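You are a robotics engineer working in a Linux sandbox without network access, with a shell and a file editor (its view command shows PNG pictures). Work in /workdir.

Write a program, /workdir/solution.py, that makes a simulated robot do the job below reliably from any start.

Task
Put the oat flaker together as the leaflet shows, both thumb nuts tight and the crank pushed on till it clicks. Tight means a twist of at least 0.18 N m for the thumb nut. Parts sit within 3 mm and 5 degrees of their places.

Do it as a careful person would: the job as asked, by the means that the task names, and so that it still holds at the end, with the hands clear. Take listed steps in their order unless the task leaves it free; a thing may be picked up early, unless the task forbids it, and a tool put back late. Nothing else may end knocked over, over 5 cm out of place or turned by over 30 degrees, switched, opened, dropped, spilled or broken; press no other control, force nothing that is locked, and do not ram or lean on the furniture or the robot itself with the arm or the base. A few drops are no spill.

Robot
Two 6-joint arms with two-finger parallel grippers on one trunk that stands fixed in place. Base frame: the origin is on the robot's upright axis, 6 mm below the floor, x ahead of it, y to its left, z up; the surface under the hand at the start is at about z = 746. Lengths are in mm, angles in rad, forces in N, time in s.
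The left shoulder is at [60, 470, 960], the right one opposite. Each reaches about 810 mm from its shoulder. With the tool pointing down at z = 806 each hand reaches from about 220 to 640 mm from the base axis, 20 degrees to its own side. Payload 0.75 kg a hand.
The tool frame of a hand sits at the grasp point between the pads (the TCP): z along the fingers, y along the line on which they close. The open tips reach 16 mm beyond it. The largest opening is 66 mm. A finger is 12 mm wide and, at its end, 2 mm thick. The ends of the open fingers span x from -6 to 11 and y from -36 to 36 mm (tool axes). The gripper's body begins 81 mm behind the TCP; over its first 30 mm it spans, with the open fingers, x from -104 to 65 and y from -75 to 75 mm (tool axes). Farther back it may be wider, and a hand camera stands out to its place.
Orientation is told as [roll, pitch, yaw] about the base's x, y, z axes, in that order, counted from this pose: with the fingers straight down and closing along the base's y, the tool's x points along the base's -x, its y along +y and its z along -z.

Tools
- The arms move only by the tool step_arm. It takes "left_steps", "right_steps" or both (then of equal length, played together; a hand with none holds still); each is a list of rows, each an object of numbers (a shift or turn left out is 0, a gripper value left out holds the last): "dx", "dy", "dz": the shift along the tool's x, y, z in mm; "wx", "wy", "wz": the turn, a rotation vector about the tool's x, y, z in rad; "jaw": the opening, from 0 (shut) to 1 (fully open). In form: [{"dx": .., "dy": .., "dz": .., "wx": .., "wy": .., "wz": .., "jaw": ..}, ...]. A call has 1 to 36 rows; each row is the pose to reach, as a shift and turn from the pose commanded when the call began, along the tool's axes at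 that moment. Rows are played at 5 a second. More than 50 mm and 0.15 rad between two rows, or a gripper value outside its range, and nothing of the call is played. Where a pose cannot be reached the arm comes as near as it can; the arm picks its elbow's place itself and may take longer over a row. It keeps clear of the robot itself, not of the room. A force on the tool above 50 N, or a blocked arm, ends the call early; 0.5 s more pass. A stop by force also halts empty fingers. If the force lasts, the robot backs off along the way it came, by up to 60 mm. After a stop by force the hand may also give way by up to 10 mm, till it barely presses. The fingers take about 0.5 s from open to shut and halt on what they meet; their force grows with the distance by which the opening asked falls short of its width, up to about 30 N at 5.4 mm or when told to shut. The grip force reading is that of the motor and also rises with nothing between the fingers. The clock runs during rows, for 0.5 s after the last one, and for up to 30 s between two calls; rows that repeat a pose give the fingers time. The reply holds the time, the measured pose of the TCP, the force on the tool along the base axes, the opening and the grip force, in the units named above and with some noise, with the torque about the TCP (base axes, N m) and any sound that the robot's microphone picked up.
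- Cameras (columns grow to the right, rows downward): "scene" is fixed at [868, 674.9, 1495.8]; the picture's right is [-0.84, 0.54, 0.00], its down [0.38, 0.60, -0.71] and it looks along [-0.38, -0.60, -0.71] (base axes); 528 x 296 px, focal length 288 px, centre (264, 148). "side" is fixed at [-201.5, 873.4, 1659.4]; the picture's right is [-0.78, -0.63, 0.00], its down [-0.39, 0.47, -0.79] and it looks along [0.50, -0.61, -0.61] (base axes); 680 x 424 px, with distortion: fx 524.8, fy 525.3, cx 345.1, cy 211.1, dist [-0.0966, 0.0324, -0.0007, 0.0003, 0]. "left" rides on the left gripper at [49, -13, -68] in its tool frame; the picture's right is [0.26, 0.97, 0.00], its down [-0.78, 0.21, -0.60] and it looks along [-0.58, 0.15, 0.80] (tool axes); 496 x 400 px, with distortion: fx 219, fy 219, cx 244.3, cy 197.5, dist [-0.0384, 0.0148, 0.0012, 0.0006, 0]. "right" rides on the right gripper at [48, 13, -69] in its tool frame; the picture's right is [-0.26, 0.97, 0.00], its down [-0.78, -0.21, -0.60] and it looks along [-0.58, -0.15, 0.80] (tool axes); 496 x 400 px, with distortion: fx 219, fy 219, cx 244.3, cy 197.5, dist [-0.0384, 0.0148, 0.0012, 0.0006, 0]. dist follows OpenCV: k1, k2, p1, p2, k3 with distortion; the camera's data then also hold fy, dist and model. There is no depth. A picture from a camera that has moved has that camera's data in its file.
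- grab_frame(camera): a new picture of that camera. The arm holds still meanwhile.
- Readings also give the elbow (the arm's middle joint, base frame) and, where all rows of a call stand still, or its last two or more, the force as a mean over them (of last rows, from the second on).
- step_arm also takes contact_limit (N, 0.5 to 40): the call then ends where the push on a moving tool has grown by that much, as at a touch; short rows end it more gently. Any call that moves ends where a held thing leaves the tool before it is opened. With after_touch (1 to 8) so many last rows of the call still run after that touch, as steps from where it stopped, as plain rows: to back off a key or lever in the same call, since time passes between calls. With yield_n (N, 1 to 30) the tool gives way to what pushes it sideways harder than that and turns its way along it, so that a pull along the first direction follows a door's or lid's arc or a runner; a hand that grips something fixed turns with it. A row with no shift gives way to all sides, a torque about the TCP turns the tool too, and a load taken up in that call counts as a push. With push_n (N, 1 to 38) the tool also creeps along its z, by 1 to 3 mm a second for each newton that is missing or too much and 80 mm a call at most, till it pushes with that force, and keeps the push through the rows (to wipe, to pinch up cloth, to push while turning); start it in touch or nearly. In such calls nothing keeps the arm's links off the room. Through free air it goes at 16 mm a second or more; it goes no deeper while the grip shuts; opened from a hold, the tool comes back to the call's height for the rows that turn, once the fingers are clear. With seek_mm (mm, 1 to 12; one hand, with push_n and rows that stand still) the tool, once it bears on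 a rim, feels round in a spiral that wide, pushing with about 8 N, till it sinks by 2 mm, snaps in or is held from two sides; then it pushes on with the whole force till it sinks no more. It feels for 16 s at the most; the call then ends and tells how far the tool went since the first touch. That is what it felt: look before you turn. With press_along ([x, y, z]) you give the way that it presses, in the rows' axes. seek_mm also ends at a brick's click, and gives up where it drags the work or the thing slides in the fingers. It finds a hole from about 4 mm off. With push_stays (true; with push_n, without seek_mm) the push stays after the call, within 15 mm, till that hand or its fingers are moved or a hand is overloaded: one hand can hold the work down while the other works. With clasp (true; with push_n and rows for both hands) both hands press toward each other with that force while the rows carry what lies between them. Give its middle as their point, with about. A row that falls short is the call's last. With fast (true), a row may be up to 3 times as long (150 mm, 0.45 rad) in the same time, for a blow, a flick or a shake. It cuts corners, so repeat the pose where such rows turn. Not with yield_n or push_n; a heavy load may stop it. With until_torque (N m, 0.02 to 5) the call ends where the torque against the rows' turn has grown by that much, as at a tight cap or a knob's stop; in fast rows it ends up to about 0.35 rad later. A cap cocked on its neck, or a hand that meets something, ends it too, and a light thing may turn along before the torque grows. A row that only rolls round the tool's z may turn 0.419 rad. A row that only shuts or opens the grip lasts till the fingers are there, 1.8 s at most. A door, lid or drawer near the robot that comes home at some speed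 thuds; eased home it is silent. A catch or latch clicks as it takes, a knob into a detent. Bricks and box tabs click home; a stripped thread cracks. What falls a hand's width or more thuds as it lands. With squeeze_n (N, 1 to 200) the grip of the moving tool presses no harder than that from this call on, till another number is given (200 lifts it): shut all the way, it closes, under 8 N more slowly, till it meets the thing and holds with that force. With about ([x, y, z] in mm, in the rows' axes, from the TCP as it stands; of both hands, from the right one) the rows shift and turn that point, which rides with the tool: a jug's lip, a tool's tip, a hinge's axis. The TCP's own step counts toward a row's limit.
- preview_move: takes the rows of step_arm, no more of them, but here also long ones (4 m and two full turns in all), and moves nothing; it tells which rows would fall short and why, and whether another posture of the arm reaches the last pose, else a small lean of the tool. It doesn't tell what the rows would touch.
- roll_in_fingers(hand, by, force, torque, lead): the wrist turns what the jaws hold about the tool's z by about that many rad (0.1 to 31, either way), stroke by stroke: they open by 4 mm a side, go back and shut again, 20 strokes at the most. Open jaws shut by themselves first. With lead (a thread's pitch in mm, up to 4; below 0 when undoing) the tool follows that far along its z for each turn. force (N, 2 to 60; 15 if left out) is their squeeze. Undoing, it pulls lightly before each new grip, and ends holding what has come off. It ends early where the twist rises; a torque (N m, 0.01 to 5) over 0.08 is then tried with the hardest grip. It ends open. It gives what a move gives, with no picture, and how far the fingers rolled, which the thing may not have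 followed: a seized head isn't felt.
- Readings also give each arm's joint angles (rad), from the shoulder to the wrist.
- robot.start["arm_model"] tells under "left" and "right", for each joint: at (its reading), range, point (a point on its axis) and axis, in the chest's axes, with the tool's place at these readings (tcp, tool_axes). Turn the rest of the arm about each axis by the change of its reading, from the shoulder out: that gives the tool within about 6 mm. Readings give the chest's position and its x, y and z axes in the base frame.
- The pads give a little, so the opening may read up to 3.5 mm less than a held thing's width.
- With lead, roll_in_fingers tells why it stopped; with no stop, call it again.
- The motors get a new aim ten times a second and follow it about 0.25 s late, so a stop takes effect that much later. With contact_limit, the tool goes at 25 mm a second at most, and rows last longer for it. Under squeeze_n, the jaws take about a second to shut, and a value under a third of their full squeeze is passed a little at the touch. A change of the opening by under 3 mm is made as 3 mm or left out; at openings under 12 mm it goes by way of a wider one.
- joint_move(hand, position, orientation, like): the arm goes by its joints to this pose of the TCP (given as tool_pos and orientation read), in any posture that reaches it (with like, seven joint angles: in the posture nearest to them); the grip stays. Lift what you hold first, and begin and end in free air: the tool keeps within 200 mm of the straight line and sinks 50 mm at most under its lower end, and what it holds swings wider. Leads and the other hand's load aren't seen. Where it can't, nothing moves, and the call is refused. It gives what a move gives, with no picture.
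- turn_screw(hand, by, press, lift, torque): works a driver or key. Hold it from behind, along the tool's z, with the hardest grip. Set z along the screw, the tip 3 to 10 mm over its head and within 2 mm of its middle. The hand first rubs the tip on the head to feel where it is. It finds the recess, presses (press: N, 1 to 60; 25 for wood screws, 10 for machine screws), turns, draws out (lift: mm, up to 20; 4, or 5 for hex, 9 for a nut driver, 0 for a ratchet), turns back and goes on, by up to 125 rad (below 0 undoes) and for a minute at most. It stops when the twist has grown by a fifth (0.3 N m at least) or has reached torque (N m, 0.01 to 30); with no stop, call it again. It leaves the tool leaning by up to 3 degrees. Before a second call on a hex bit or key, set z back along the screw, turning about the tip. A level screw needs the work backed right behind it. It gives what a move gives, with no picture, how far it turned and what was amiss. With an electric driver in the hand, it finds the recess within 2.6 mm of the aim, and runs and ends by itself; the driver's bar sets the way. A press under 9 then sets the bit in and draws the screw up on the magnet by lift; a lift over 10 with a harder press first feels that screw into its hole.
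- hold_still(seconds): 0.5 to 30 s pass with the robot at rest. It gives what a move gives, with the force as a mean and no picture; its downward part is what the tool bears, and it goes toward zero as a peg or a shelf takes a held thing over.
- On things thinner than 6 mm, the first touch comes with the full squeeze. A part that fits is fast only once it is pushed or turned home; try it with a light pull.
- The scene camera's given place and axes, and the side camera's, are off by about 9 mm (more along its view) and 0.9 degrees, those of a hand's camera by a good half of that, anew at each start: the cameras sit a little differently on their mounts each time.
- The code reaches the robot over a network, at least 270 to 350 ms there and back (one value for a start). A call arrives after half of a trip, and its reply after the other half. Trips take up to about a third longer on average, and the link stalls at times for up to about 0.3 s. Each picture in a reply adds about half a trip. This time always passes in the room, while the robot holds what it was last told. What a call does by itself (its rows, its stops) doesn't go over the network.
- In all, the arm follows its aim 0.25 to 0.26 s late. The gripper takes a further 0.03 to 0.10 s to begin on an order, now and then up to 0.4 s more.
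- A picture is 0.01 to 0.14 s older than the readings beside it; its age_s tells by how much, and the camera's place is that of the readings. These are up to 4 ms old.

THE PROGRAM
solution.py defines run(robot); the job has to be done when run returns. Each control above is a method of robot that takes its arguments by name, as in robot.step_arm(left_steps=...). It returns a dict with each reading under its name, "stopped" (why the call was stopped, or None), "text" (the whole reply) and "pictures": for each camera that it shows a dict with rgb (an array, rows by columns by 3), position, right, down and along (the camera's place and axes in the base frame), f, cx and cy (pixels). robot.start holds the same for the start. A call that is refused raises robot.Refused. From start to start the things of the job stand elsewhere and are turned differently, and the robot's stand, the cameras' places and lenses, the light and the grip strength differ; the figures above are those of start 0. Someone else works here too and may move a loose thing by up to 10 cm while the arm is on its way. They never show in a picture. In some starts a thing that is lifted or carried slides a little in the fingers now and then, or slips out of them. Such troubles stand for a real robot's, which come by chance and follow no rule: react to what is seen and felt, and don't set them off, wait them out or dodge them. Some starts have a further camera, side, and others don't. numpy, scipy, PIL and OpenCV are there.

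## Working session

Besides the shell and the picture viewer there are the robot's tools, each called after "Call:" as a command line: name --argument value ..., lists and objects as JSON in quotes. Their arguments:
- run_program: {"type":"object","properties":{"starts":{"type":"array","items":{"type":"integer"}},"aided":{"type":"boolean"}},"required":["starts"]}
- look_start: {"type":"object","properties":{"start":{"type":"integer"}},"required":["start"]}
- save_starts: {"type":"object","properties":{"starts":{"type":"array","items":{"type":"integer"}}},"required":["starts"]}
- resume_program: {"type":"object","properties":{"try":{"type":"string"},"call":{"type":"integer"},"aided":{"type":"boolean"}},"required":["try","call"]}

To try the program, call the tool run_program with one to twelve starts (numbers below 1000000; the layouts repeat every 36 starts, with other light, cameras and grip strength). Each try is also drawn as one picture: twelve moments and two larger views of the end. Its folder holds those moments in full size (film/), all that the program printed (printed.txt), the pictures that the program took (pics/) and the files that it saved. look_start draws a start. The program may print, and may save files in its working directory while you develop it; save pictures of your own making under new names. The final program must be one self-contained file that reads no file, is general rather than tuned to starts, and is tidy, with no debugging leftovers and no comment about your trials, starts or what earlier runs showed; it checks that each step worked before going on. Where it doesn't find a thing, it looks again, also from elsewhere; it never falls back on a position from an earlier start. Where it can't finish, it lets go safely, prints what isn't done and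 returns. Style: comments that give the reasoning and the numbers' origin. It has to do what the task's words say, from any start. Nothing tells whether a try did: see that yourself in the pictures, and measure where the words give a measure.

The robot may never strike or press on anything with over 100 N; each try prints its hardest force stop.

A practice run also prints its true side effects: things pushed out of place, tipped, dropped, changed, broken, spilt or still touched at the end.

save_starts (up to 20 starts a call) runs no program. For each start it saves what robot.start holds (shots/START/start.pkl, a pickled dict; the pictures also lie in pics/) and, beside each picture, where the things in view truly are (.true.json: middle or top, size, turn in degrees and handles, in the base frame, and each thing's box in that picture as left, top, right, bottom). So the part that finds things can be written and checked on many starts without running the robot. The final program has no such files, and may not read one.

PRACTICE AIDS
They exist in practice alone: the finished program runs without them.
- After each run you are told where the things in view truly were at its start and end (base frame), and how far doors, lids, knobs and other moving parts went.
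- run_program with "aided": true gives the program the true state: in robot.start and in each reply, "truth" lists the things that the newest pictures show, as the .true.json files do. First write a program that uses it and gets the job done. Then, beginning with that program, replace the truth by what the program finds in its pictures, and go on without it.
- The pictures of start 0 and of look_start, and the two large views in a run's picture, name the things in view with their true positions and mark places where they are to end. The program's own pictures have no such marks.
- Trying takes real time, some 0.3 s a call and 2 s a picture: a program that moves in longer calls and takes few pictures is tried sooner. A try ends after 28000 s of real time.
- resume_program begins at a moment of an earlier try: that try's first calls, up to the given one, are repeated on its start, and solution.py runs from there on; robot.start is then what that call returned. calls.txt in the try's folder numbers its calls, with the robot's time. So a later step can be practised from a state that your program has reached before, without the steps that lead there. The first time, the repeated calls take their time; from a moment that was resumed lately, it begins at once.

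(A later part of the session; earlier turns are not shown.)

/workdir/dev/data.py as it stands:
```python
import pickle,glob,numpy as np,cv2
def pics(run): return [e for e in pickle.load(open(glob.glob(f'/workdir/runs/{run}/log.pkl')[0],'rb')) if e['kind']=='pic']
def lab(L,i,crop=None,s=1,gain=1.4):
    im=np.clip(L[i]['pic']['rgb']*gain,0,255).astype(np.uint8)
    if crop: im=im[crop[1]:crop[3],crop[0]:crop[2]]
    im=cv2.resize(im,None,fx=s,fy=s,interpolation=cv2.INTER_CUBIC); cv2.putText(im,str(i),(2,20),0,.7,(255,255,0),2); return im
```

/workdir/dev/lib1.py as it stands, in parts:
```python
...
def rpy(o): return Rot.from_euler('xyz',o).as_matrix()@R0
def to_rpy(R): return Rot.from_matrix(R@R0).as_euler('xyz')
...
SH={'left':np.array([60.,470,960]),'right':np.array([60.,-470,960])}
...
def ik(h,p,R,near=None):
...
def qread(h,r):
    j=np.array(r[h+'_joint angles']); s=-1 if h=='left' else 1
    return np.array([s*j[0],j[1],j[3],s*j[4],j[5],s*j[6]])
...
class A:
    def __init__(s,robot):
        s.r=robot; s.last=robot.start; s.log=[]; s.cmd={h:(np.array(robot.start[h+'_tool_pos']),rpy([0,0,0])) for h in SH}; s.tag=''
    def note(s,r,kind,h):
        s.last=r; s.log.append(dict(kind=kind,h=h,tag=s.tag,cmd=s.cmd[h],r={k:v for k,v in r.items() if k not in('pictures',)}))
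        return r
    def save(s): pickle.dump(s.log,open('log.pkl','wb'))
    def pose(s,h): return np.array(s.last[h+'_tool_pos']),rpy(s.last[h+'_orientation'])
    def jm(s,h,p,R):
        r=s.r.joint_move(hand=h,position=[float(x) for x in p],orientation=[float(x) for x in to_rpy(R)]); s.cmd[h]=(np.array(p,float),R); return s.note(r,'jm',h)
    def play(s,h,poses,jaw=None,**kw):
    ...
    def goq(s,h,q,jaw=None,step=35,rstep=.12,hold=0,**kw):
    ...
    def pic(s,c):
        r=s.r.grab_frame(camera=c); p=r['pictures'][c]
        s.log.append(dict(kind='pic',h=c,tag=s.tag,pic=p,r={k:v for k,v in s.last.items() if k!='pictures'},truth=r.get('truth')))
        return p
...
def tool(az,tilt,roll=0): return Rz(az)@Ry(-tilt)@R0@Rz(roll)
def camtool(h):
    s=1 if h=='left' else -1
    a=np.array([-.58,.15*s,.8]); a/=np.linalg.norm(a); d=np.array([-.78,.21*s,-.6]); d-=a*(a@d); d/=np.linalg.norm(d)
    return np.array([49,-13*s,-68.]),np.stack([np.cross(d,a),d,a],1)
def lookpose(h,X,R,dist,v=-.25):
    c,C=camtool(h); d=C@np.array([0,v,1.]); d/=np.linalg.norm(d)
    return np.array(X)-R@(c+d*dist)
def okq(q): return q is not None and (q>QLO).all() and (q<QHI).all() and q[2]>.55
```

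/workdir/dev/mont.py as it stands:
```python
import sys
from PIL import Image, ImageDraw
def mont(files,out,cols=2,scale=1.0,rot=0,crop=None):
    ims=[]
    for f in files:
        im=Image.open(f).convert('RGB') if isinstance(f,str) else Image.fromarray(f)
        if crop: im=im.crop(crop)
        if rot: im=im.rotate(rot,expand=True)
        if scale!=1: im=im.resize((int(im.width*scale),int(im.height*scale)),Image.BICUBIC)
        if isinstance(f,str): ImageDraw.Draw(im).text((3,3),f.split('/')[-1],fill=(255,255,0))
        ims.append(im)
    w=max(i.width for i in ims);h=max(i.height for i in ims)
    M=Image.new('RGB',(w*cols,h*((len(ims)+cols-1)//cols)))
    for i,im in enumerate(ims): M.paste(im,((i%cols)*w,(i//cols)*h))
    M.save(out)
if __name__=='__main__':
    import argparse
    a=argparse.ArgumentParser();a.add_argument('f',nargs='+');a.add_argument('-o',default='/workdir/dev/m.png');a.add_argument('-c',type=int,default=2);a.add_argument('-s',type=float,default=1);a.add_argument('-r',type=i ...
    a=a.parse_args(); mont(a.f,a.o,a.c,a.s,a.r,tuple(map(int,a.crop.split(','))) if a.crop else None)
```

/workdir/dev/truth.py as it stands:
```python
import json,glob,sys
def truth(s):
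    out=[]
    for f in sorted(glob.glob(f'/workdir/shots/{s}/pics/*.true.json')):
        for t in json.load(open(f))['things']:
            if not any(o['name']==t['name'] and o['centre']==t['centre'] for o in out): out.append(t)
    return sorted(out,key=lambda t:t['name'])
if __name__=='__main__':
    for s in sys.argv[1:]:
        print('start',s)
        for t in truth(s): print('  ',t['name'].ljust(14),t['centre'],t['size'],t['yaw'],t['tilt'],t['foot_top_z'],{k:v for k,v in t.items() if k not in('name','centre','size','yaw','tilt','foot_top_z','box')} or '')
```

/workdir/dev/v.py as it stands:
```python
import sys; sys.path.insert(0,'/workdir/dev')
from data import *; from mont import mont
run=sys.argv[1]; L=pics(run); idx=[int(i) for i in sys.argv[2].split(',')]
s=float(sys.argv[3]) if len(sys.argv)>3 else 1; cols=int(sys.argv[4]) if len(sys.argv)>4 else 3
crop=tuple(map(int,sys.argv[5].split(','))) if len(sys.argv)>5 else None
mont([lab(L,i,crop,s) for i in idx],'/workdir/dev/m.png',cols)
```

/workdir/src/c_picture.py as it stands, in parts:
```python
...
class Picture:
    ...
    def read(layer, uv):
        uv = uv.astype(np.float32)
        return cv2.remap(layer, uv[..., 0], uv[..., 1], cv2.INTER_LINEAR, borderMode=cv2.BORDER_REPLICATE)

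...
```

View /workdir/dev/m.png

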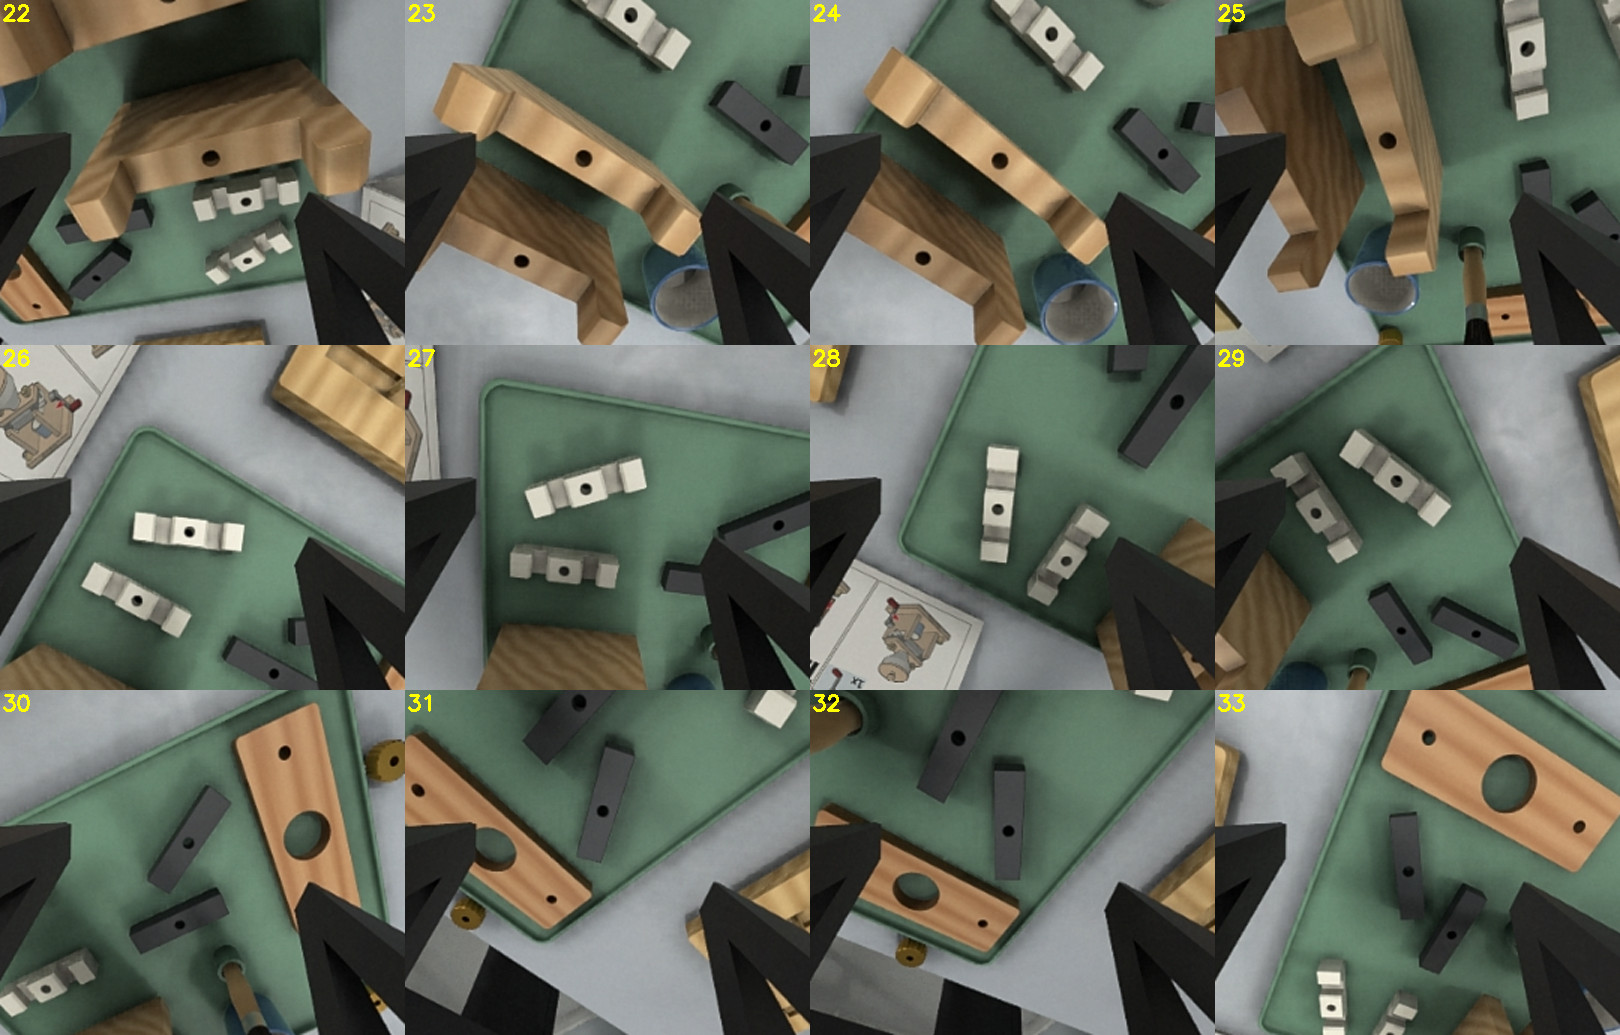

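```bash
cd /workdir; python dev/v.py 007_start18 38,39,42,43,46,47,72,73,76,77,80,81,82,84,85,86 1.5 4 110,40,380,270
```

```text
(no output)
```

View /workdir/dev/m.png

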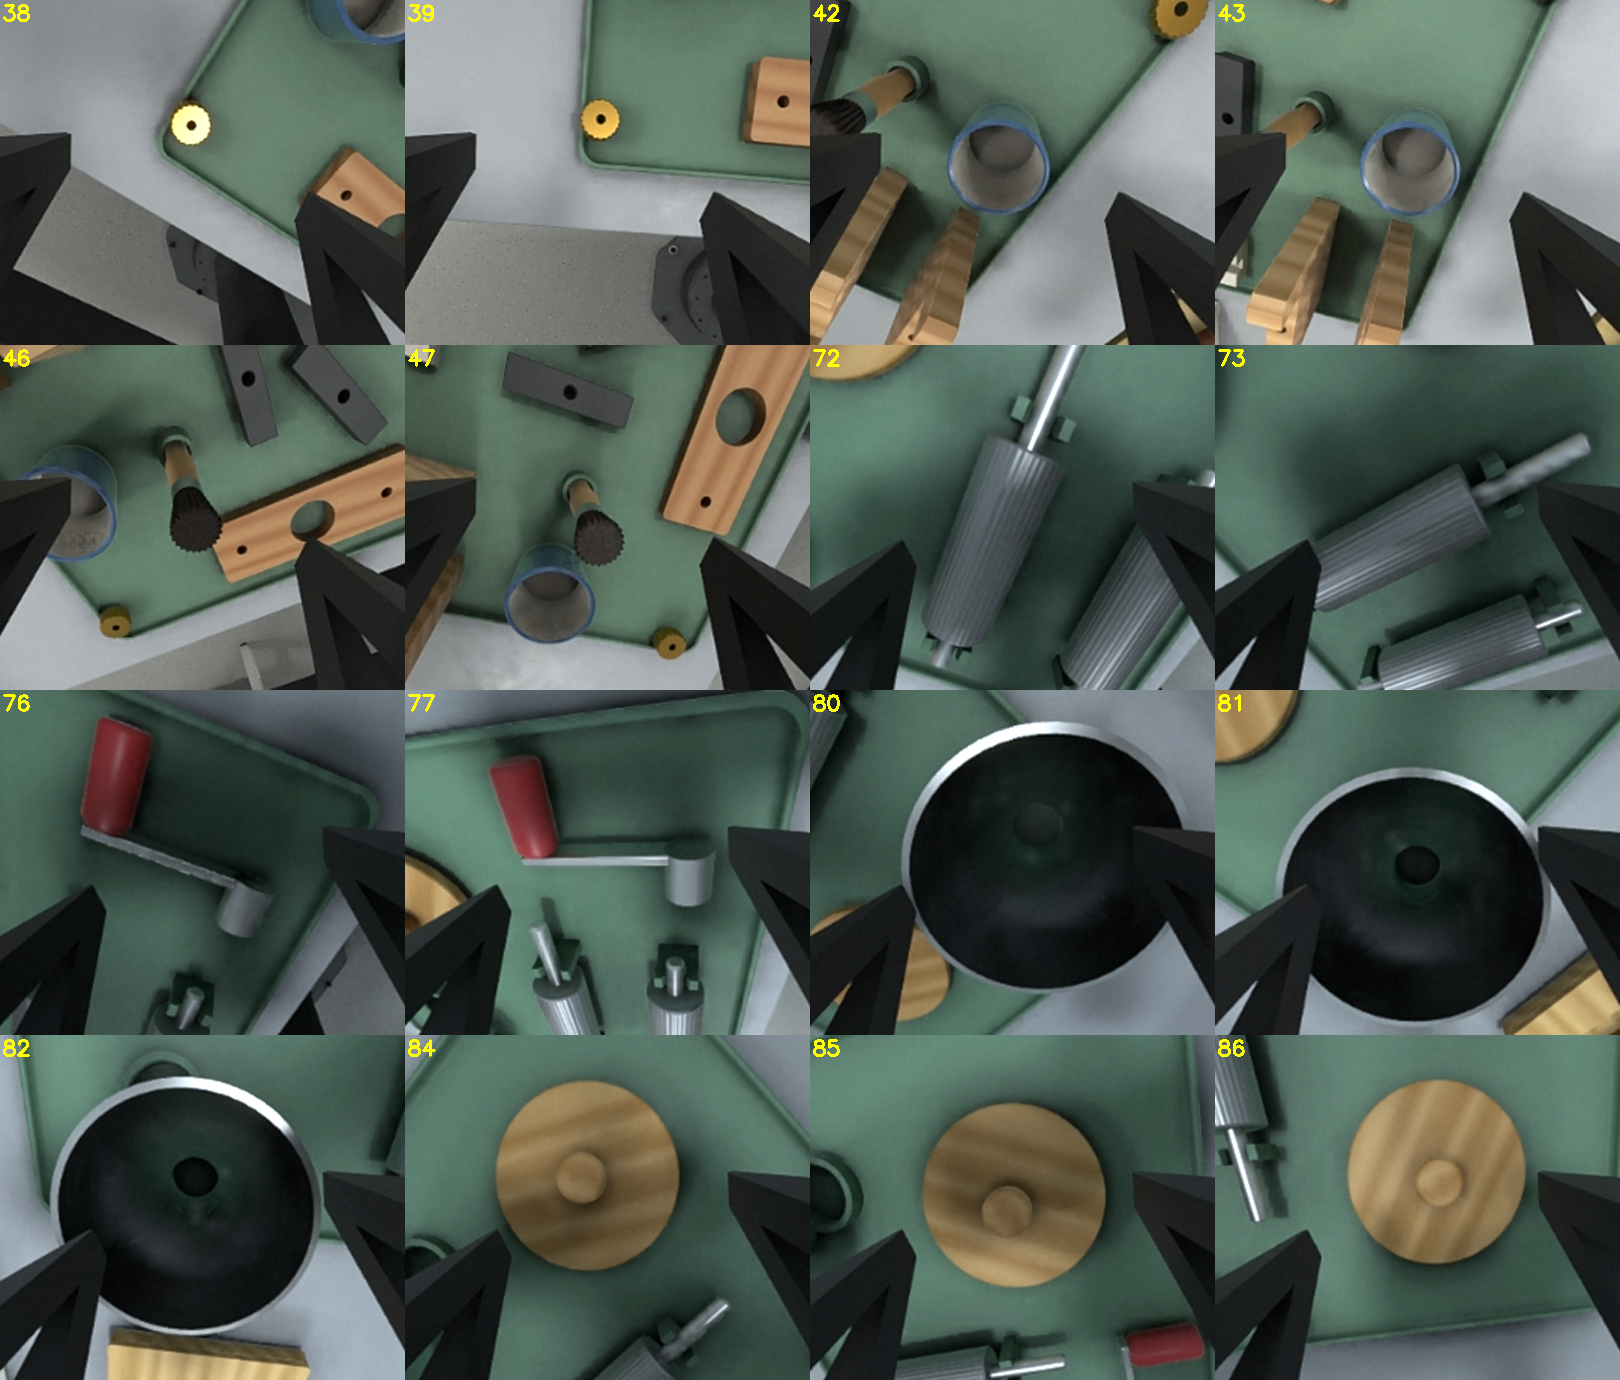

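```bash
cd /workdir; cat > dev/ex5.py <<'E'
def run(robot):
    a=A(robot); rng=np.random.default_rng(2)
    TT=robot.start['truth']; T={}
    for t in TT: T.setdefault(t['name'],[]).append(np.array(t['centre']))
    z0=748
    for h,sg in(('left',1),('right',-1)):
        a.jm(h,[330,sg*330,1050],rpy([0,0,0]))
    # own fingers over the bright table
    for h,sg in(('left',1),('right',-1)):
        a.tag='own'
        R=tool(-sg*.6,-.3); p=np.array([300,-20.+sg*70,850]); a.goq(h,ik(h,p+[0,0,150],R)); a.goq(h,ik(h,p,R))
        for j in (1,.8,.6,.4,.27,.1,0,1):
            a.play(h,[(p,R)]*4,jaw=j); a.pic(h); print(h,j,a.last[h+'_gripper_width'],a.last[h+'_grasp_force'])
        a.goq(h,ik(h,p+[0,0,150],R)); a.goq(h,ik(h,[330,sg*330,1050],rpy([0,0,0])))
    # left gripper seen by the right camera
    a.tag='grip'
    P=np.array([330,30,960.]); Rl=tool(-math.pi/2+.5,math.pi/2-.2)
    Rr=tool(.8,-.2); X=P-Rl[:,2]*70
    pr=lookpose('right',X,Rr,250,-.3); print(ik('right',pr,Rr),ik('left',P,Rl))
    a.goq('right',ik('right',pr,Rr)); a.goq('left',ik('left',P+[0,100,0],Rl)); a.goq('left',ik('left',P,Rl))
    for j,rolls in ((1,(0,.8,1.57,2.3,-.8,-1.57,-2.3)),(.27,(-1.57,-.8,0,.8,1.57,2.3))):
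        for roll in rolls:
            q=ik('left',P,Rl); q[5]=np.clip(q[5]+roll,-3,3); a.goq('left',q,jaw=j,hold=2); a.pic('right'); a.log[-1]['other']=a.last
    a.goq('left',ik('left',P+[0,100,0],Rl),jaw=1)
    for h,sg in(('left',1),('right',-1)): a.goq(h,ik(h,[330,sg*330,1050],rpy([0,0,0])))
    boxes=[(np.array(t['centre'][:2]),max(t['size'][:2]+([t['size'][2]] if t['tilt']>45 else []))/2,t['foot_top_z'][1]) for t in TT]+[(np.array([491,-16]),125,770),(np.array([491,40]),5,910),(np.array([491,-72]),5,910)]
    g=[(x,y,z) for x in np.linspace(-104,65,7) for y in np.linspace(-75,75,6) for z in(-81,-111)]+[(x,y,z) for x in(-40,0,40) for y in(-40,0,40) for z in(-150,-200,-240)]+[(x*f+(1-f)*x0,y*(36+f*30),16-97*f) for f in(0,.3,.6) for y in(-1,1) for x,x0 in((-25,-6),(35,11))]+[(70,0,-60)]
    g=np.array(g,float)
    def safe(p,R):
        w=g@R.T+p
        if w[:,2].min()<z0+35 or w[:,0].max()>680 or ((w[:,0]<215)&(w[:,2]<880)).any(): return False
        return not any(((np.linalg.norm(w[:,:2]-c,axis=1)<r+28)&(w[:,2]<top+32)).any() for c,r,top in boxes)
    for h,sg in(('left',1),('right',-1)):
        for name in (['flaker side','bearing block','thumb nut','flake cup','flaker brush','top plate'] if h=='left' else ['long roller','short roller','crank','hopper','hopper lid']):
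            X=T[name][-1]; a.tag=name; C=[]
            for tries in range(6000):
                R=tool(rng.uniform(-2.2,2.2),rng.uniform(0,1.0),rng.uniform(-.3,.3))
                p=lookpose(h,X,R,rng.uniform(110,230),rng.uniform(-.3,.1))
                q=ik(h,p,R)
                if not okq(q) or abs(q[3])>2 or abs(q[4])<.25 or not safe(p,R): continue
                c=p+R@camtool(h)[0]-X; C.append((c[2]/np.linalg.norm(c)+np.linalg.norm(c)/600,c/np.linalg.norm(c),p,R,q))
            C.sort(key=lambda c:c[0]); pick=[]
            for c in C:
                if all(c[1]@o[1]<.85 for o in pick) and len(pick)<3: pick.append(c)
            for c in pick:
                p,R,q=c[2:]; up=ik(h,p+[0,0,190],R,q)
                if up is None: up=q.copy(); up[1]-=.35
                qq=ik(h,*a.cmd[h],qread(h,a.last))
                if a.cmd[h][0][2]<980:
                    q2=ik(h,a.cmd[h][0]+[0,0,190],a.cmd[h][1],qq)
                    if q2 is None: q2=qq.copy(); q2[1]-=.35
                    a.goq(h,q2,step=45,rstep=.14)
                a.goq(h,up,step=45,rstep=.14); a.goq(h,q,hold=1); a.pic(h)
        qq=ik(h,*a.cmd[h],qread(h,a.last)); qq[1]-=.35; a.goq(h,qq)
        a.goq(h,ik(h,[330,sg*330,1050],rpy([0,0,0])))
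    a.save()
E
cat dev/lib1.py dev/ex5.py > solution.py
```

```text
(no output)
```

Call:
run_program --starts '[18]' --aided true

```text
start 18: the program crashed; ended at 58 s after 42 calls; force stops 0; side effects: none; picture: runs/008_start18/film.png
truly, at the start (base frame, mm): flaker side middle [570.0, 389.0, 810.0], turned -90.0 degrees; bearing block middle [580.0, 259.0, 763.0], turned -90.0 degrees; bearing clamp middle [470.0, 260.0, 761.0], turned -90.0 degrees; flaker side middle [570.0, 329.0, 810.0], turned -90.0 degrees; bearing block middle [571.0, 202.0, 763.0], turned -67.0 degrees; bearing clamp middle [439.0, 209.0, 761.0], turned -59.0 degrees; flake cup middle [453.0, 380.0, 779.0], turned -90.0 degrees; top plate middle [363.0, 240.0, 760.0], turned -90.0 degrees; flaker brush middle [450.0, 312.0, 811.0], turned -90.0 degrees; short roller middle [330.0, -306.0, 775.0], turned -178.0 degrees; long roller middle [405.0, -315.0, 775.0], turned -178.0 degrees; hopper middle [518.0, -238.0, 796.0], turned 67.0 degrees; hopper lid middle [508.0, -384.0, 772.0], turned -116.0 degrees; thumb nut middle [294.0, 219.0, 757.0], turned 136.0 degrees; thumb nut middle [342.0, 417.0, 763.0], turned 99.0 degrees; crank middle [364.0, -445.0, 764.0], turned 2.0 degrees
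truly, at the end (base frame, mm): flaker side middle [570.0, 389.0, 810.0], turned -90.0 degrees; bearing block middle [580.0, 259.0, 763.0], turned -90.0 degrees; bearing clamp middle [470.0, 260.0, 761.0], turned -90.0 degrees; flaker side middle [570.0, 329.0, 810.0], turned -90.0 degrees; bearing block middle [571.0, 202.0, 763.0], turned -67.0 degrees; bearing clamp middle [439.0, 209.0, 761.0], turned -59.0 degrees; flake cup middle [453.0, 380.0, 779.0], turned -90.0 degrees; top plate middle [363.0, 240.0, 760.0], turned -90.0 degrees; flaker brush middle [450.0, 312.0, 811.0], turned -90.0 degrees; short roller middle [330.0, -306.0, 775.0], turned -178.0 degrees; long roller middle [405.0, -315.0, 775.0], turned -178.0 degrees; hopper middle [518.0, -238.0, 796.0], turned 67.0 degrees; hopper lid middle [508.0, -384.0, 772.0], turned -116.0 degrees; thumb nut middle [294.0, 219.0, 757.0], turned 136.0 degrees; thumb nut middle [342.0, 417.0, 763.0], turned 99.0 degrees; crank middle [364.0, -445.0, 764.0], turned 2.0 degrees
left 1 66.0 0.1
left 0.8 53.0 0.1
left 0.6 40.0 0.2
left 0.4 26.0 0.0
left 0.27 18.0 0.0
left 0.1 5.9 0.1
left 0 0.0 25.8
left 1 65.4 0.0
right 1 66.0 0.1
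right 0.8 53.0 0.1
right 0.6 40.0 0.0
right 0.4 26.0 0.0
right 0.27 18.0 0.1
right 0.1 5.9 0.0
right 0 0.0 25.7
right 1 65.7 0.1
None [-0.9896894   0.25927957  2.21169084 -3.0185039   0.70327582  3.06365847]
Traceback (most recent call last):
  File "solution.py", line 106, in run
    a.goq('right',ik('right',pr,Rr)); a.goq('left',ik('left',P+[0,100,0],Rl)); a.goq('left',ik('left',P,Rl))
    ~~~~~^^^^^^^^^^^^^^^^^^^^^^^^^^^
  File "solution.py", line 66, in goq
    P=[fk(h,q0+(q-q0)*i/n) for i in range(n+1)]
                ~^~~
TypeError: unsupported operand type(s) for -: 'NoneType' and 'float'
```

```bash
cd /workdir; cat > dev/fake.py <<'E'
import pickle,numpy as np,sys,os
sys.path.insert(0,'/workdir/dev')
from lib1 import *
from truth import truth
class Fake:
    class Refused(Exception): pass
    def __init__(s,start):
        s.start=pickle.load(open(f'/workdir/shots/{start}/start.pkl','rb')); s.start['truth']=truth(start); s.n=0
        s.P={h:(np.array(s.start[h+'_tool_pos']),rpy(s.start[h+'_orientation'])) for h in SH}; s.q={h:qread(h,s.start) for h in SH}
    def rep(s):
        r={k:v for k,v in s.start.items() if k!='pictures'}; r['stopped']=None; r['text']=''; s.n+=1
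        for h in SH:
            q=s.q[h]=ik(h,*s.P[h],s.q[h]); sg=-1 if h=='left' else 1
            r[h+'_tool_pos']=s.P[h][0]; r[h+'_orientation']=to_rpy(s.P[h][1]); r[h+'_joint angles']=[sg*q[0],q[1],0,q[2],sg*q[3],q[4],sg*q[5]]
        return r
    def joint_move(s,hand,position,orientation): s.P[hand]=(np.array(position),rpy(orientation)); return s.rep()
    def step_arm(s,**k):
        for h in SH:
            if h+'_steps' in k:
                p,R=s.P[h]; assert len(k[h+'_steps'])<=36
                for r in k[h+'_steps']:
                    s.P[h]=(p+R@[r['dx'],r['dy'],r['dz']],R@Rot.from_rotvec([r['wx'],r['wy'],r['wz']]).as_matrix()); s.rep(); s.n-=1
        return s.rep()
    def grab_frame(s,camera): s.n+=1; return dict(pictures={camera:None})
if __name__=='__main__':
    os.chdir('/tmp'); g={}; exec(open('/workdir/solution.py').read(),g); f=Fake(int(sys.argv[1])); g['run'](f); print('calls',f.n)
E
python - <<'E'
import re
s=open('/workdir/dev/ex5.py').read()
old=s[s.index("    P=np.array([330,30,960.])"):s.index("    for j,rolls in")]
new='''    P=np.array([400,-120,900.]); Rl=tool(-1.05,1.45); X=P-Rl[:,2]*70; best=None
    for i in range(20000):
        Rr=tool(rng.uniform(-1,2.5),rng.uniform(-.3,1.6),rng.uniform(-3.2,3.2)); pr=lookpose('right',X,Rr,rng.uniform(230,260),-.3); q=ik('right',pr,Rr)
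        if not okq(q) or abs(q[3])>2 or abs(q[4])<.25: continue
        d=X-pr-Rr@camtool('right')[0]; d/=np.linalg.norm(d); sc=abs(d@Rl[:,2])+d[2]
        if best is None or sc<best[0]: best=(sc,pr,Rr,d)
    _,pr,Rr,d=best; print(pr,d,ik('right',pr,Rr),ik('left',P,Rl))
    Q=lambda h,p,R: ik(h,p,R,np.array([0,0,1.5,0,0,0]))
    a.goq('right',Q('right',pr,Rr)); a.goq('left',Q('left',P+[-60,100,80],Rl)); a.goq('left',Q('left',P,Rl))
'''
s=s.replace(old,new).replace("q=ik('left',P,Rl); q[5]","q=Q('left',P,Rl); q[5]").replace("a.goq('left',ik('left',P+[0,100,0],Rl),jaw=1)","a.goq('left',Q('left',P+[-60,100,80],Rl),jaw=1)").replace("[400,-120,900.]","[330,-100,950.]")
open('/workdir/dev/ex5.py','w').write(s)
E
cat dev/lib1.py dev/ex5.py > solution.py; OMP_NUM_THREADS=1 python dev/fake.py 18 | tail -5
```

```text
right 0.1 66.0 0.1
right 0 66.0 0.1
right 1 66.0 0.1
[ 285.13253825  -46.47661753 1109.76645332] [-0.08570965  0.08912377 -0.99232596] [ 1.17917624  0.40311959  0.86130693 -0.23969354  1.77391898 -2.003812  ] [-1.16426825  0.57855647  1.7424993   2.95024457  0.63746362 -3.00098779]
calls 208
```

Call:
run_program --starts '[18]' --aided true

```text
start 18: the program ran to its end; ended at 436 s after 208 calls; force stops 0; side effects: none; picture: runs/009_start18/film.png
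truly, at the start (base frame, mm): flaker side middle [570.0, 389.0, 810.0], turned -90.0 degrees; bearing block middle [580.0, 259.0, 763.0], turned -90.0 degrees; bearing clamp middle [470.0, 260.0, 761.0], turned -90.0 degrees; flaker side middle [570.0, 329.0, 810.0], turned -90.0 degrees; bearing block middle [571.0, 202.0, 763.0], turned -67.0 degrees; bearing clamp middle [439.0, 209.0, 761.0], turned -59.0 degrees; flake cup middle [453.0, 380.0, 779.0], turned -90.0 degrees; top plate middle [363.0, 240.0, 760.0], turned -90.0 degrees; flaker brush middle [450.0, 312.0, 811.0], turned -90.0 degrees; short roller middle [330.0, -306.0, 775.0], turned -178.0 degrees; long roller middle [405.0, -315.0, 775.0], turned -178.0 degrees; hopper middle [518.0, -238.0, 796.0], turned 67.0 degrees; hopper lid middle [508.0, -384.0, 772.0], turned -116.0 degrees; thumb nut middle [294.0, 219.0, 757.0], turned 136.0 degrees; thumb nut middle [342.0, 417.0, 763.0], turned 99.0 degrees; crank middle [364.0, -445.0, 764.0], turned 2.0 degrees
truly, at the end (base frame, mm): flaker side middle [570.0, 389.0, 810.0], turned -90.0 degrees; bearing block middle [580.0, 259.0, 763.0], turned -90.0 degrees; bearing clamp middle [470.0, 260.0, 761.0], turned -90.0 degrees; flaker side middle [570.0, 329.0, 810.0], turned -90.0 degrees; bearing block middle [571.0, 202.0, 763.0], turned -67.0 degrees; bearing clamp middle [439.0, 209.0, 761.0], turned -59.0 degrees; flake cup middle [453.0, 380.0, 779.0], turned -90.0 degrees; top plate middle [363.0, 240.0, 760.0], turned -90.0 degrees; flaker brush middle [450.0, 312.0, 811.0], turned -90.0 degrees; short roller middle [330.0, -306.0, 775.0], turned -178.0 degrees; long roller middle [405.0, -315.0, 775.0], turned -178.0 degrees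; hopper middle [518.0, -238.0, 796.0], turned 67.0 degrees; hopper lid middle [508.0, -384.0, 772.0], turned -116.0 degrees; thumb nut middle [294.0, 219.0, 757.0], turned 136.0 degrees; thumb nut middle [342.0, 417.0, 763.0], turned 99.0 degrees; crank middle [364.0, -445.0, 764.0], turned 2.0 degrees
left 1 66.0 0.1
left 0.8 53.0 0.1
left 0.6 40.0 0.0
left 0.4 26.0 0.0
left 0.27 18.0 0.2
left 0.1 5.9 0.1
left 0 0.0 25.8
left 1 65.4 0.1
right 1 66.0 0.1
right 0.8 53.0 0.1
right 0.6 40.0 0.1
right 0.4 26.0 0.0
right 0.27 18.0 0.2
right 0.1 5.9 0.2
right 0 0.0 25.7
right 1 65.7 0.1
[ 285.13253825  -46.47661753 1109.76645332] [-0.08570965  0.08912377 -0.99232596] [ 1.17917624  0.40311959  0.86130693 -0.23969354  1.77391898 -2.003812  ] [-1.16426825  0.57855647  1.7424993   2.95024457  0.63746362 -3.00098779]
STOP None ['left hand out of reach, approached as far as the arm can: row 32 (row 32: joint 5 at its end (1 is at the shoulder); short by 11.0 mm and 0.14 rad)']
STOP stopped in row 2 (right hand): the arm was blocked; the commanded pose is now the measured one []
STOP stopped in row 3 (right hand): the arm was blocked; the commanded pose is now the measured one []
STOP stopped in row 4 (right hand): the arm was blocked; the commanded pose is now the measured one []
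STOP stopped in row 4 (right hand): the arm was blocked; the commanded pose is now the measured one []
STOP None ['right hand out of reach, approached as far as the arm can: row 4 (row 4: joint 5 at its end (1 is at the shoulder); short by 21.0 mm and 0.0 rad)']
STOP stopped in row 3 (right hand): the arm was blocked; the commanded pose is now the measured one []
STOP stopped in row 17 (right hand): the arm was blocked (upper arm on something outside); the commanded pose is now the measured one []
STOP None ['right hand out of reach, approached as far as the arm can: row 21 (row 21: joint 5 at its end (1 is at the shoulder); short by 3.0 mm and 0.017 rad)']
STOP None ['right hand out of reach, approached as far as the arm can: row 6 (row 6: joint 5 at its end (1 is at the shoulder); short by 4.0 mm and 0.052 rad)']
```

View /workdir/runs/009_start18/film.png

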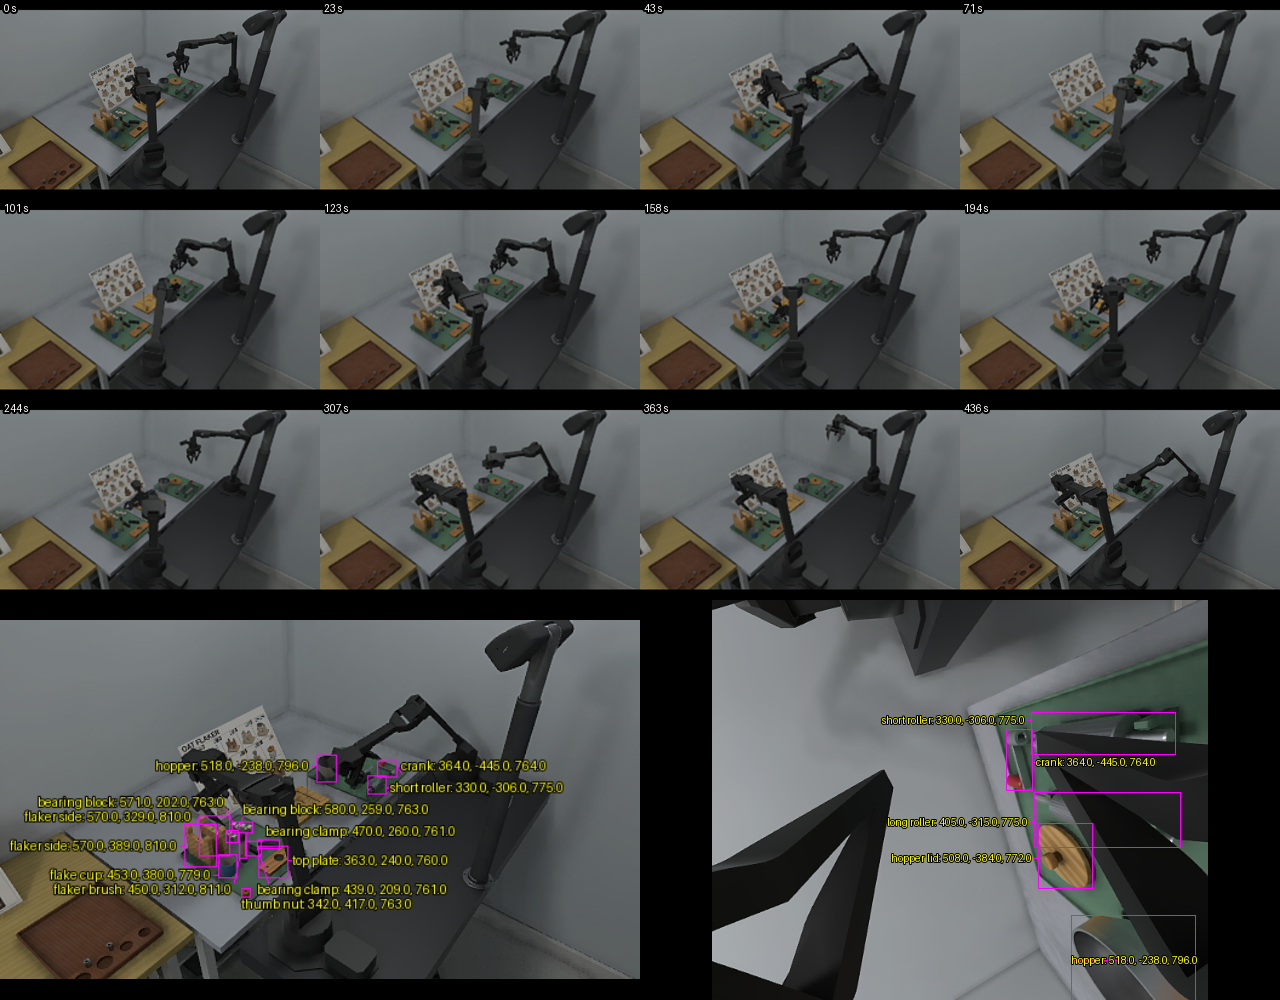

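```bash
cd /workdir; python - <<'E'
import pickle,numpy as np
np.set_printoptions(precision=2,suppress=True,linewidth=200)
L=pickle.load(open('runs/009_start18/log.pkl','rb')); n=0
for i,e in enumerate(L):
    if e['kind']=='pic': print('pic',n,e['h'],e['tag'],end=' | '); n+=1
    elif e['r']['stopped']: 
        h=e['h']; r=e['r']; print('\n',i,e['tag'],r['stopped'][:70],r[h+'_tool_pos'],r[h+'_joint angles'],r[h+'_elbow'],r[h+'_ft_force'],e['cmd'][0])
E
```

```text
pic 0 left own | pic 1 left own | pic 2 left own | pic 3 left own | pic 4 left own | pic 5 left own | pic 6 left own | pic 7 left own | pic 8 right own | pic 9 right own | pic 10 right own | pic 11 right own | pic 12 right own | pic 13 right own | pic 14 right own | pic 15 right own | pic 16 right grip | pic 17 right grip | pic 18 right grip | pic 19 right grip | pic 20 right grip | pic 21 right grip | pic 22 right grip | pic 23 right grip | pic 24 right grip | pic 25 right grip | pic 26 right grip | pic 27 right grip | pic 28 right grip | pic 29 left flaker side | pic 30 left flaker side | pic 31 left flaker side | pic 32 left bearing block | pic 33 left bearing block | pic 34 left bearing block | pic 35 left thumb nut | pic 36 left thumb nut | pic 37 left thumb nut | pic 38 left flake cup | pic 39 left flake cup | pic 40 left flake cup | pic 41 left flaker brush | pic 42 left flaker brush | pic 43 left flaker brush | pic 44 left top plate | pic 45 left top plate | pic 46 left top plate | 
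 148 long roller stopped in row 2 (right hand): the arm was blocked; the commanded pose [389.6, -425.4, 1009.5] [-0.353, 0.061, 0.0, 1.967, 0.894, 1.559, -2.128] [132.8, -497.0, 1255.8] [4.0, 1.2, -1.9] [ 387.22 -445.38  826.87]
pic 47 right long roller | 
 150 long roller stopped in row 3 (right hand): the arm was blocked; the commanded pose [397.5, -424.3, 1049.1] [-0.34, 0.038, 0.0, 1.855, 0.897, 1.641, -1.998] [126.9, -494.1, 1258.0] [3.8, -1.8, 3.2] [ 387.22 -445.38 1016.87]
pic 48 right long roller | pic 49 right long roller | pic 50 right short roller | pic 51 right short roller | pic 52 right short roller | 
 171 crank stopped in row 4 (right hand): the arm was blocked; the commanded pose [414.9, -452.4, 1046.5] [-0.262, 0.321, 0.0, 1.422, 0.646, 2.009, -2.45] [206.3, -508.9, 1226.0] [0.3, 0.2, 0.2] [ 393.43 -550.29 1000.12]

 172 crank stopped in row 4 (right hand): the arm was blocked; the commanded pose [432.4, -452.1, 995.5] [-0.253, 0.414, 0.0, 1.452, 0.621, 1.897, -2.539] [228.9, -514.0, 1211.1] [7.3, -0.8, -3.4] [ 393.43 -550.29  810.12]
pic 53 right crank | 
 175 crank stopped in row 3 (right hand): the arm was blocked; the commanded pose [409.4, -443.3, 1131.7] [-0.278, 0.218, 0.0, 1.288, 0.785, 2.105, -2.18] [178.0, -504.0, 1239.9] [-11.5, 3.1, -5.7] [ 335.7  -526.27  998.99]
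pic 54 right crank | pic 55 right crank | pic 56 right hopper | pic 57 right hopper | 
 191 hopper stopped in row 17 (right hand): the arm was blocked (upper arm on some [308.8, -263.1, 1078.7] [0.906, -0.527, 0.0, 2.176, -0.461, 0.878, -0.056] [-1.1, -548.0, 1249.2] [10.1, 1.3, -3.3] [ 404.61 -232.19 1040.42]
pic 58 right hopper | pic 59 right hopper lid | pic 60 right hopper lid | pic 61 right hopper lid | 
```

```bash
cd /workdir; python - <<'E'
import sys; sys.path.insert(0,'dev')
from mont import mont
import cv2,numpy as np,os
ims=[]
for s in range(0,18):
    f=f'shots/{s}/pics/000_side.png'
    im=cv2.imread(f)[...,::-1]; im=np.clip(im*1.5,0,255).astype(np.uint8); im=cv2.resize(im,(425,265),interpolation=cv2.INTER_AREA); cv2.putText(im,str(s),(2,20),0,.7,(255,255,0),2); ims.append(im)
mont(ims,'dev/m.png',4)
E
```

```text
(no output)
```

View /workdir/dev/m.png

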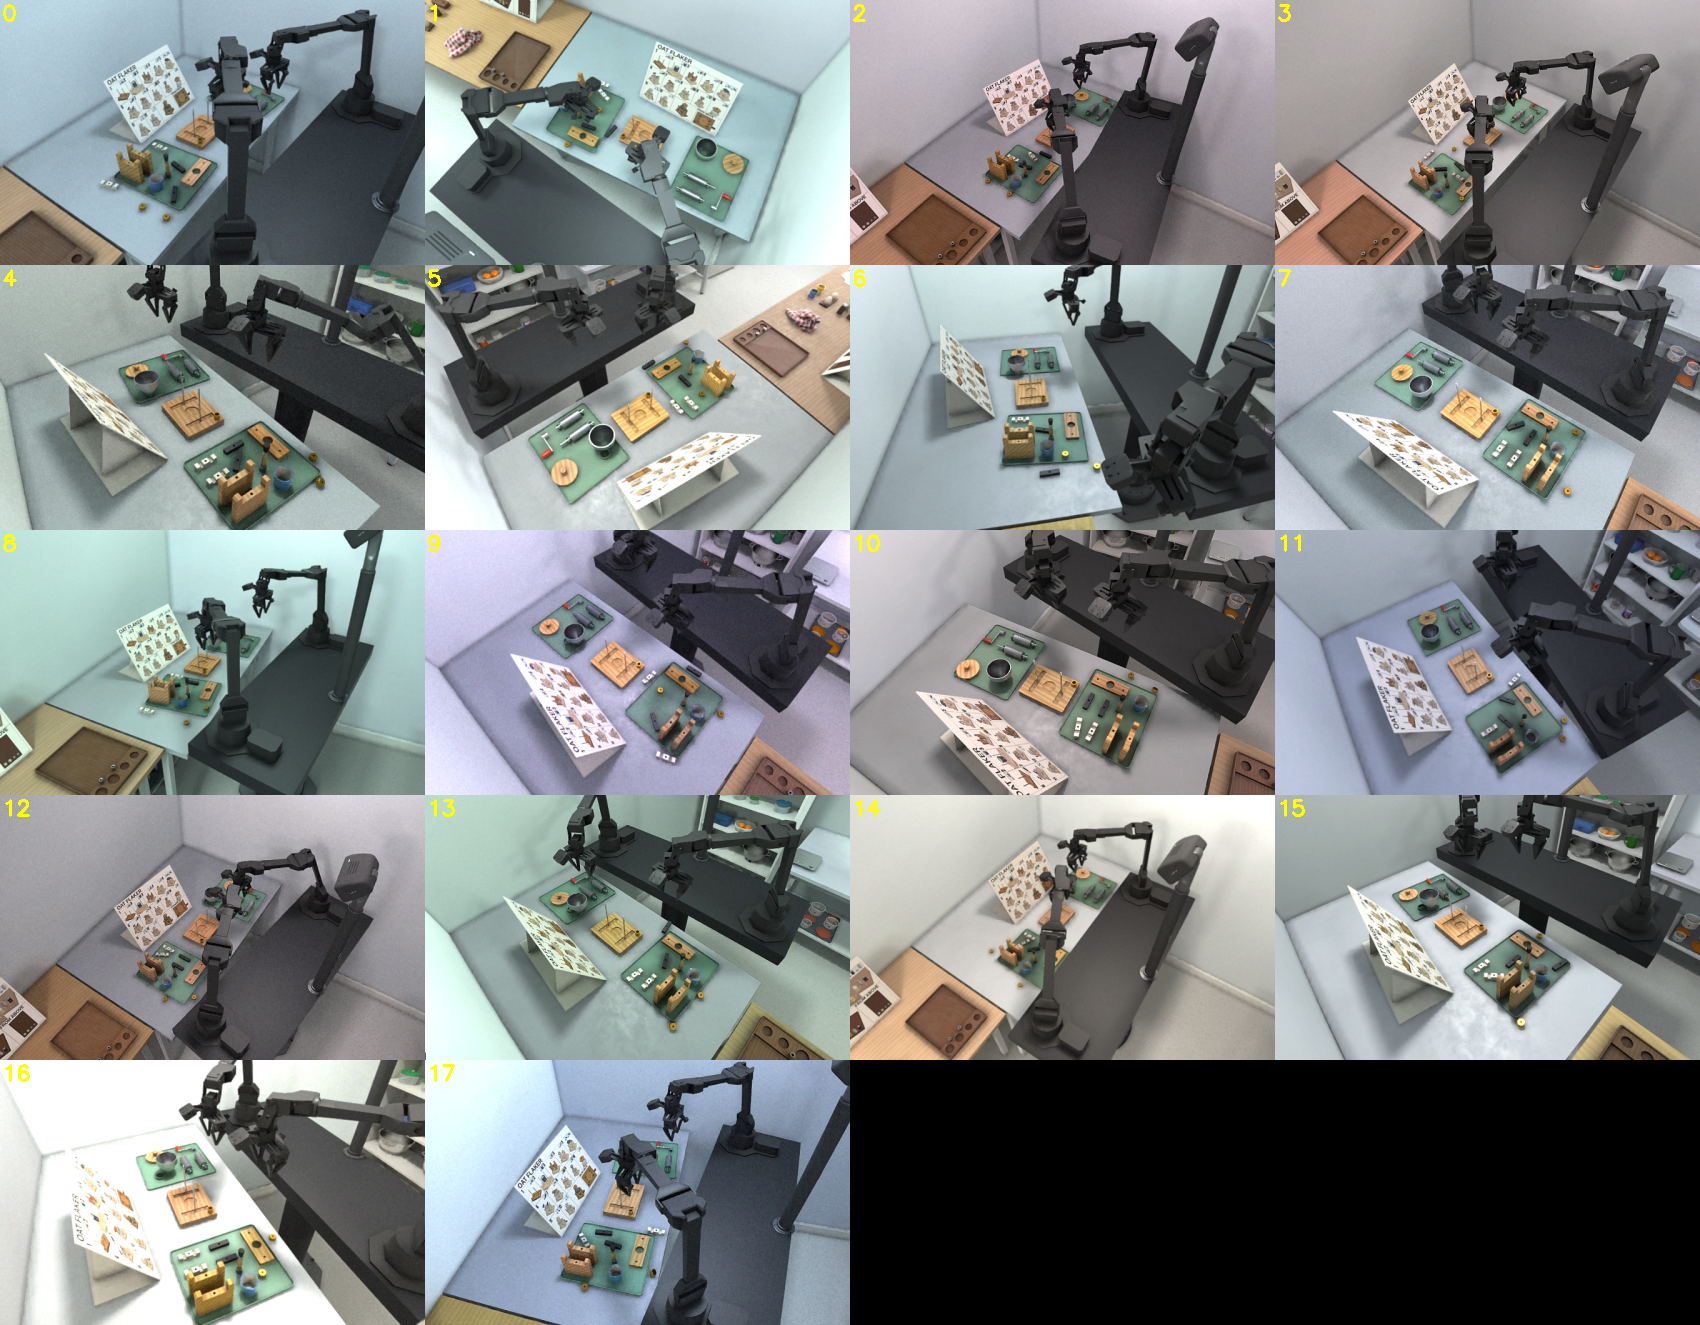

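```bash
cd /workdir; python dev/v.py 009_start18 16,17,18,19,20,21,22,23,24,25,26,27 1.3 4 90,0,420,300
```

```text
(no output)
```

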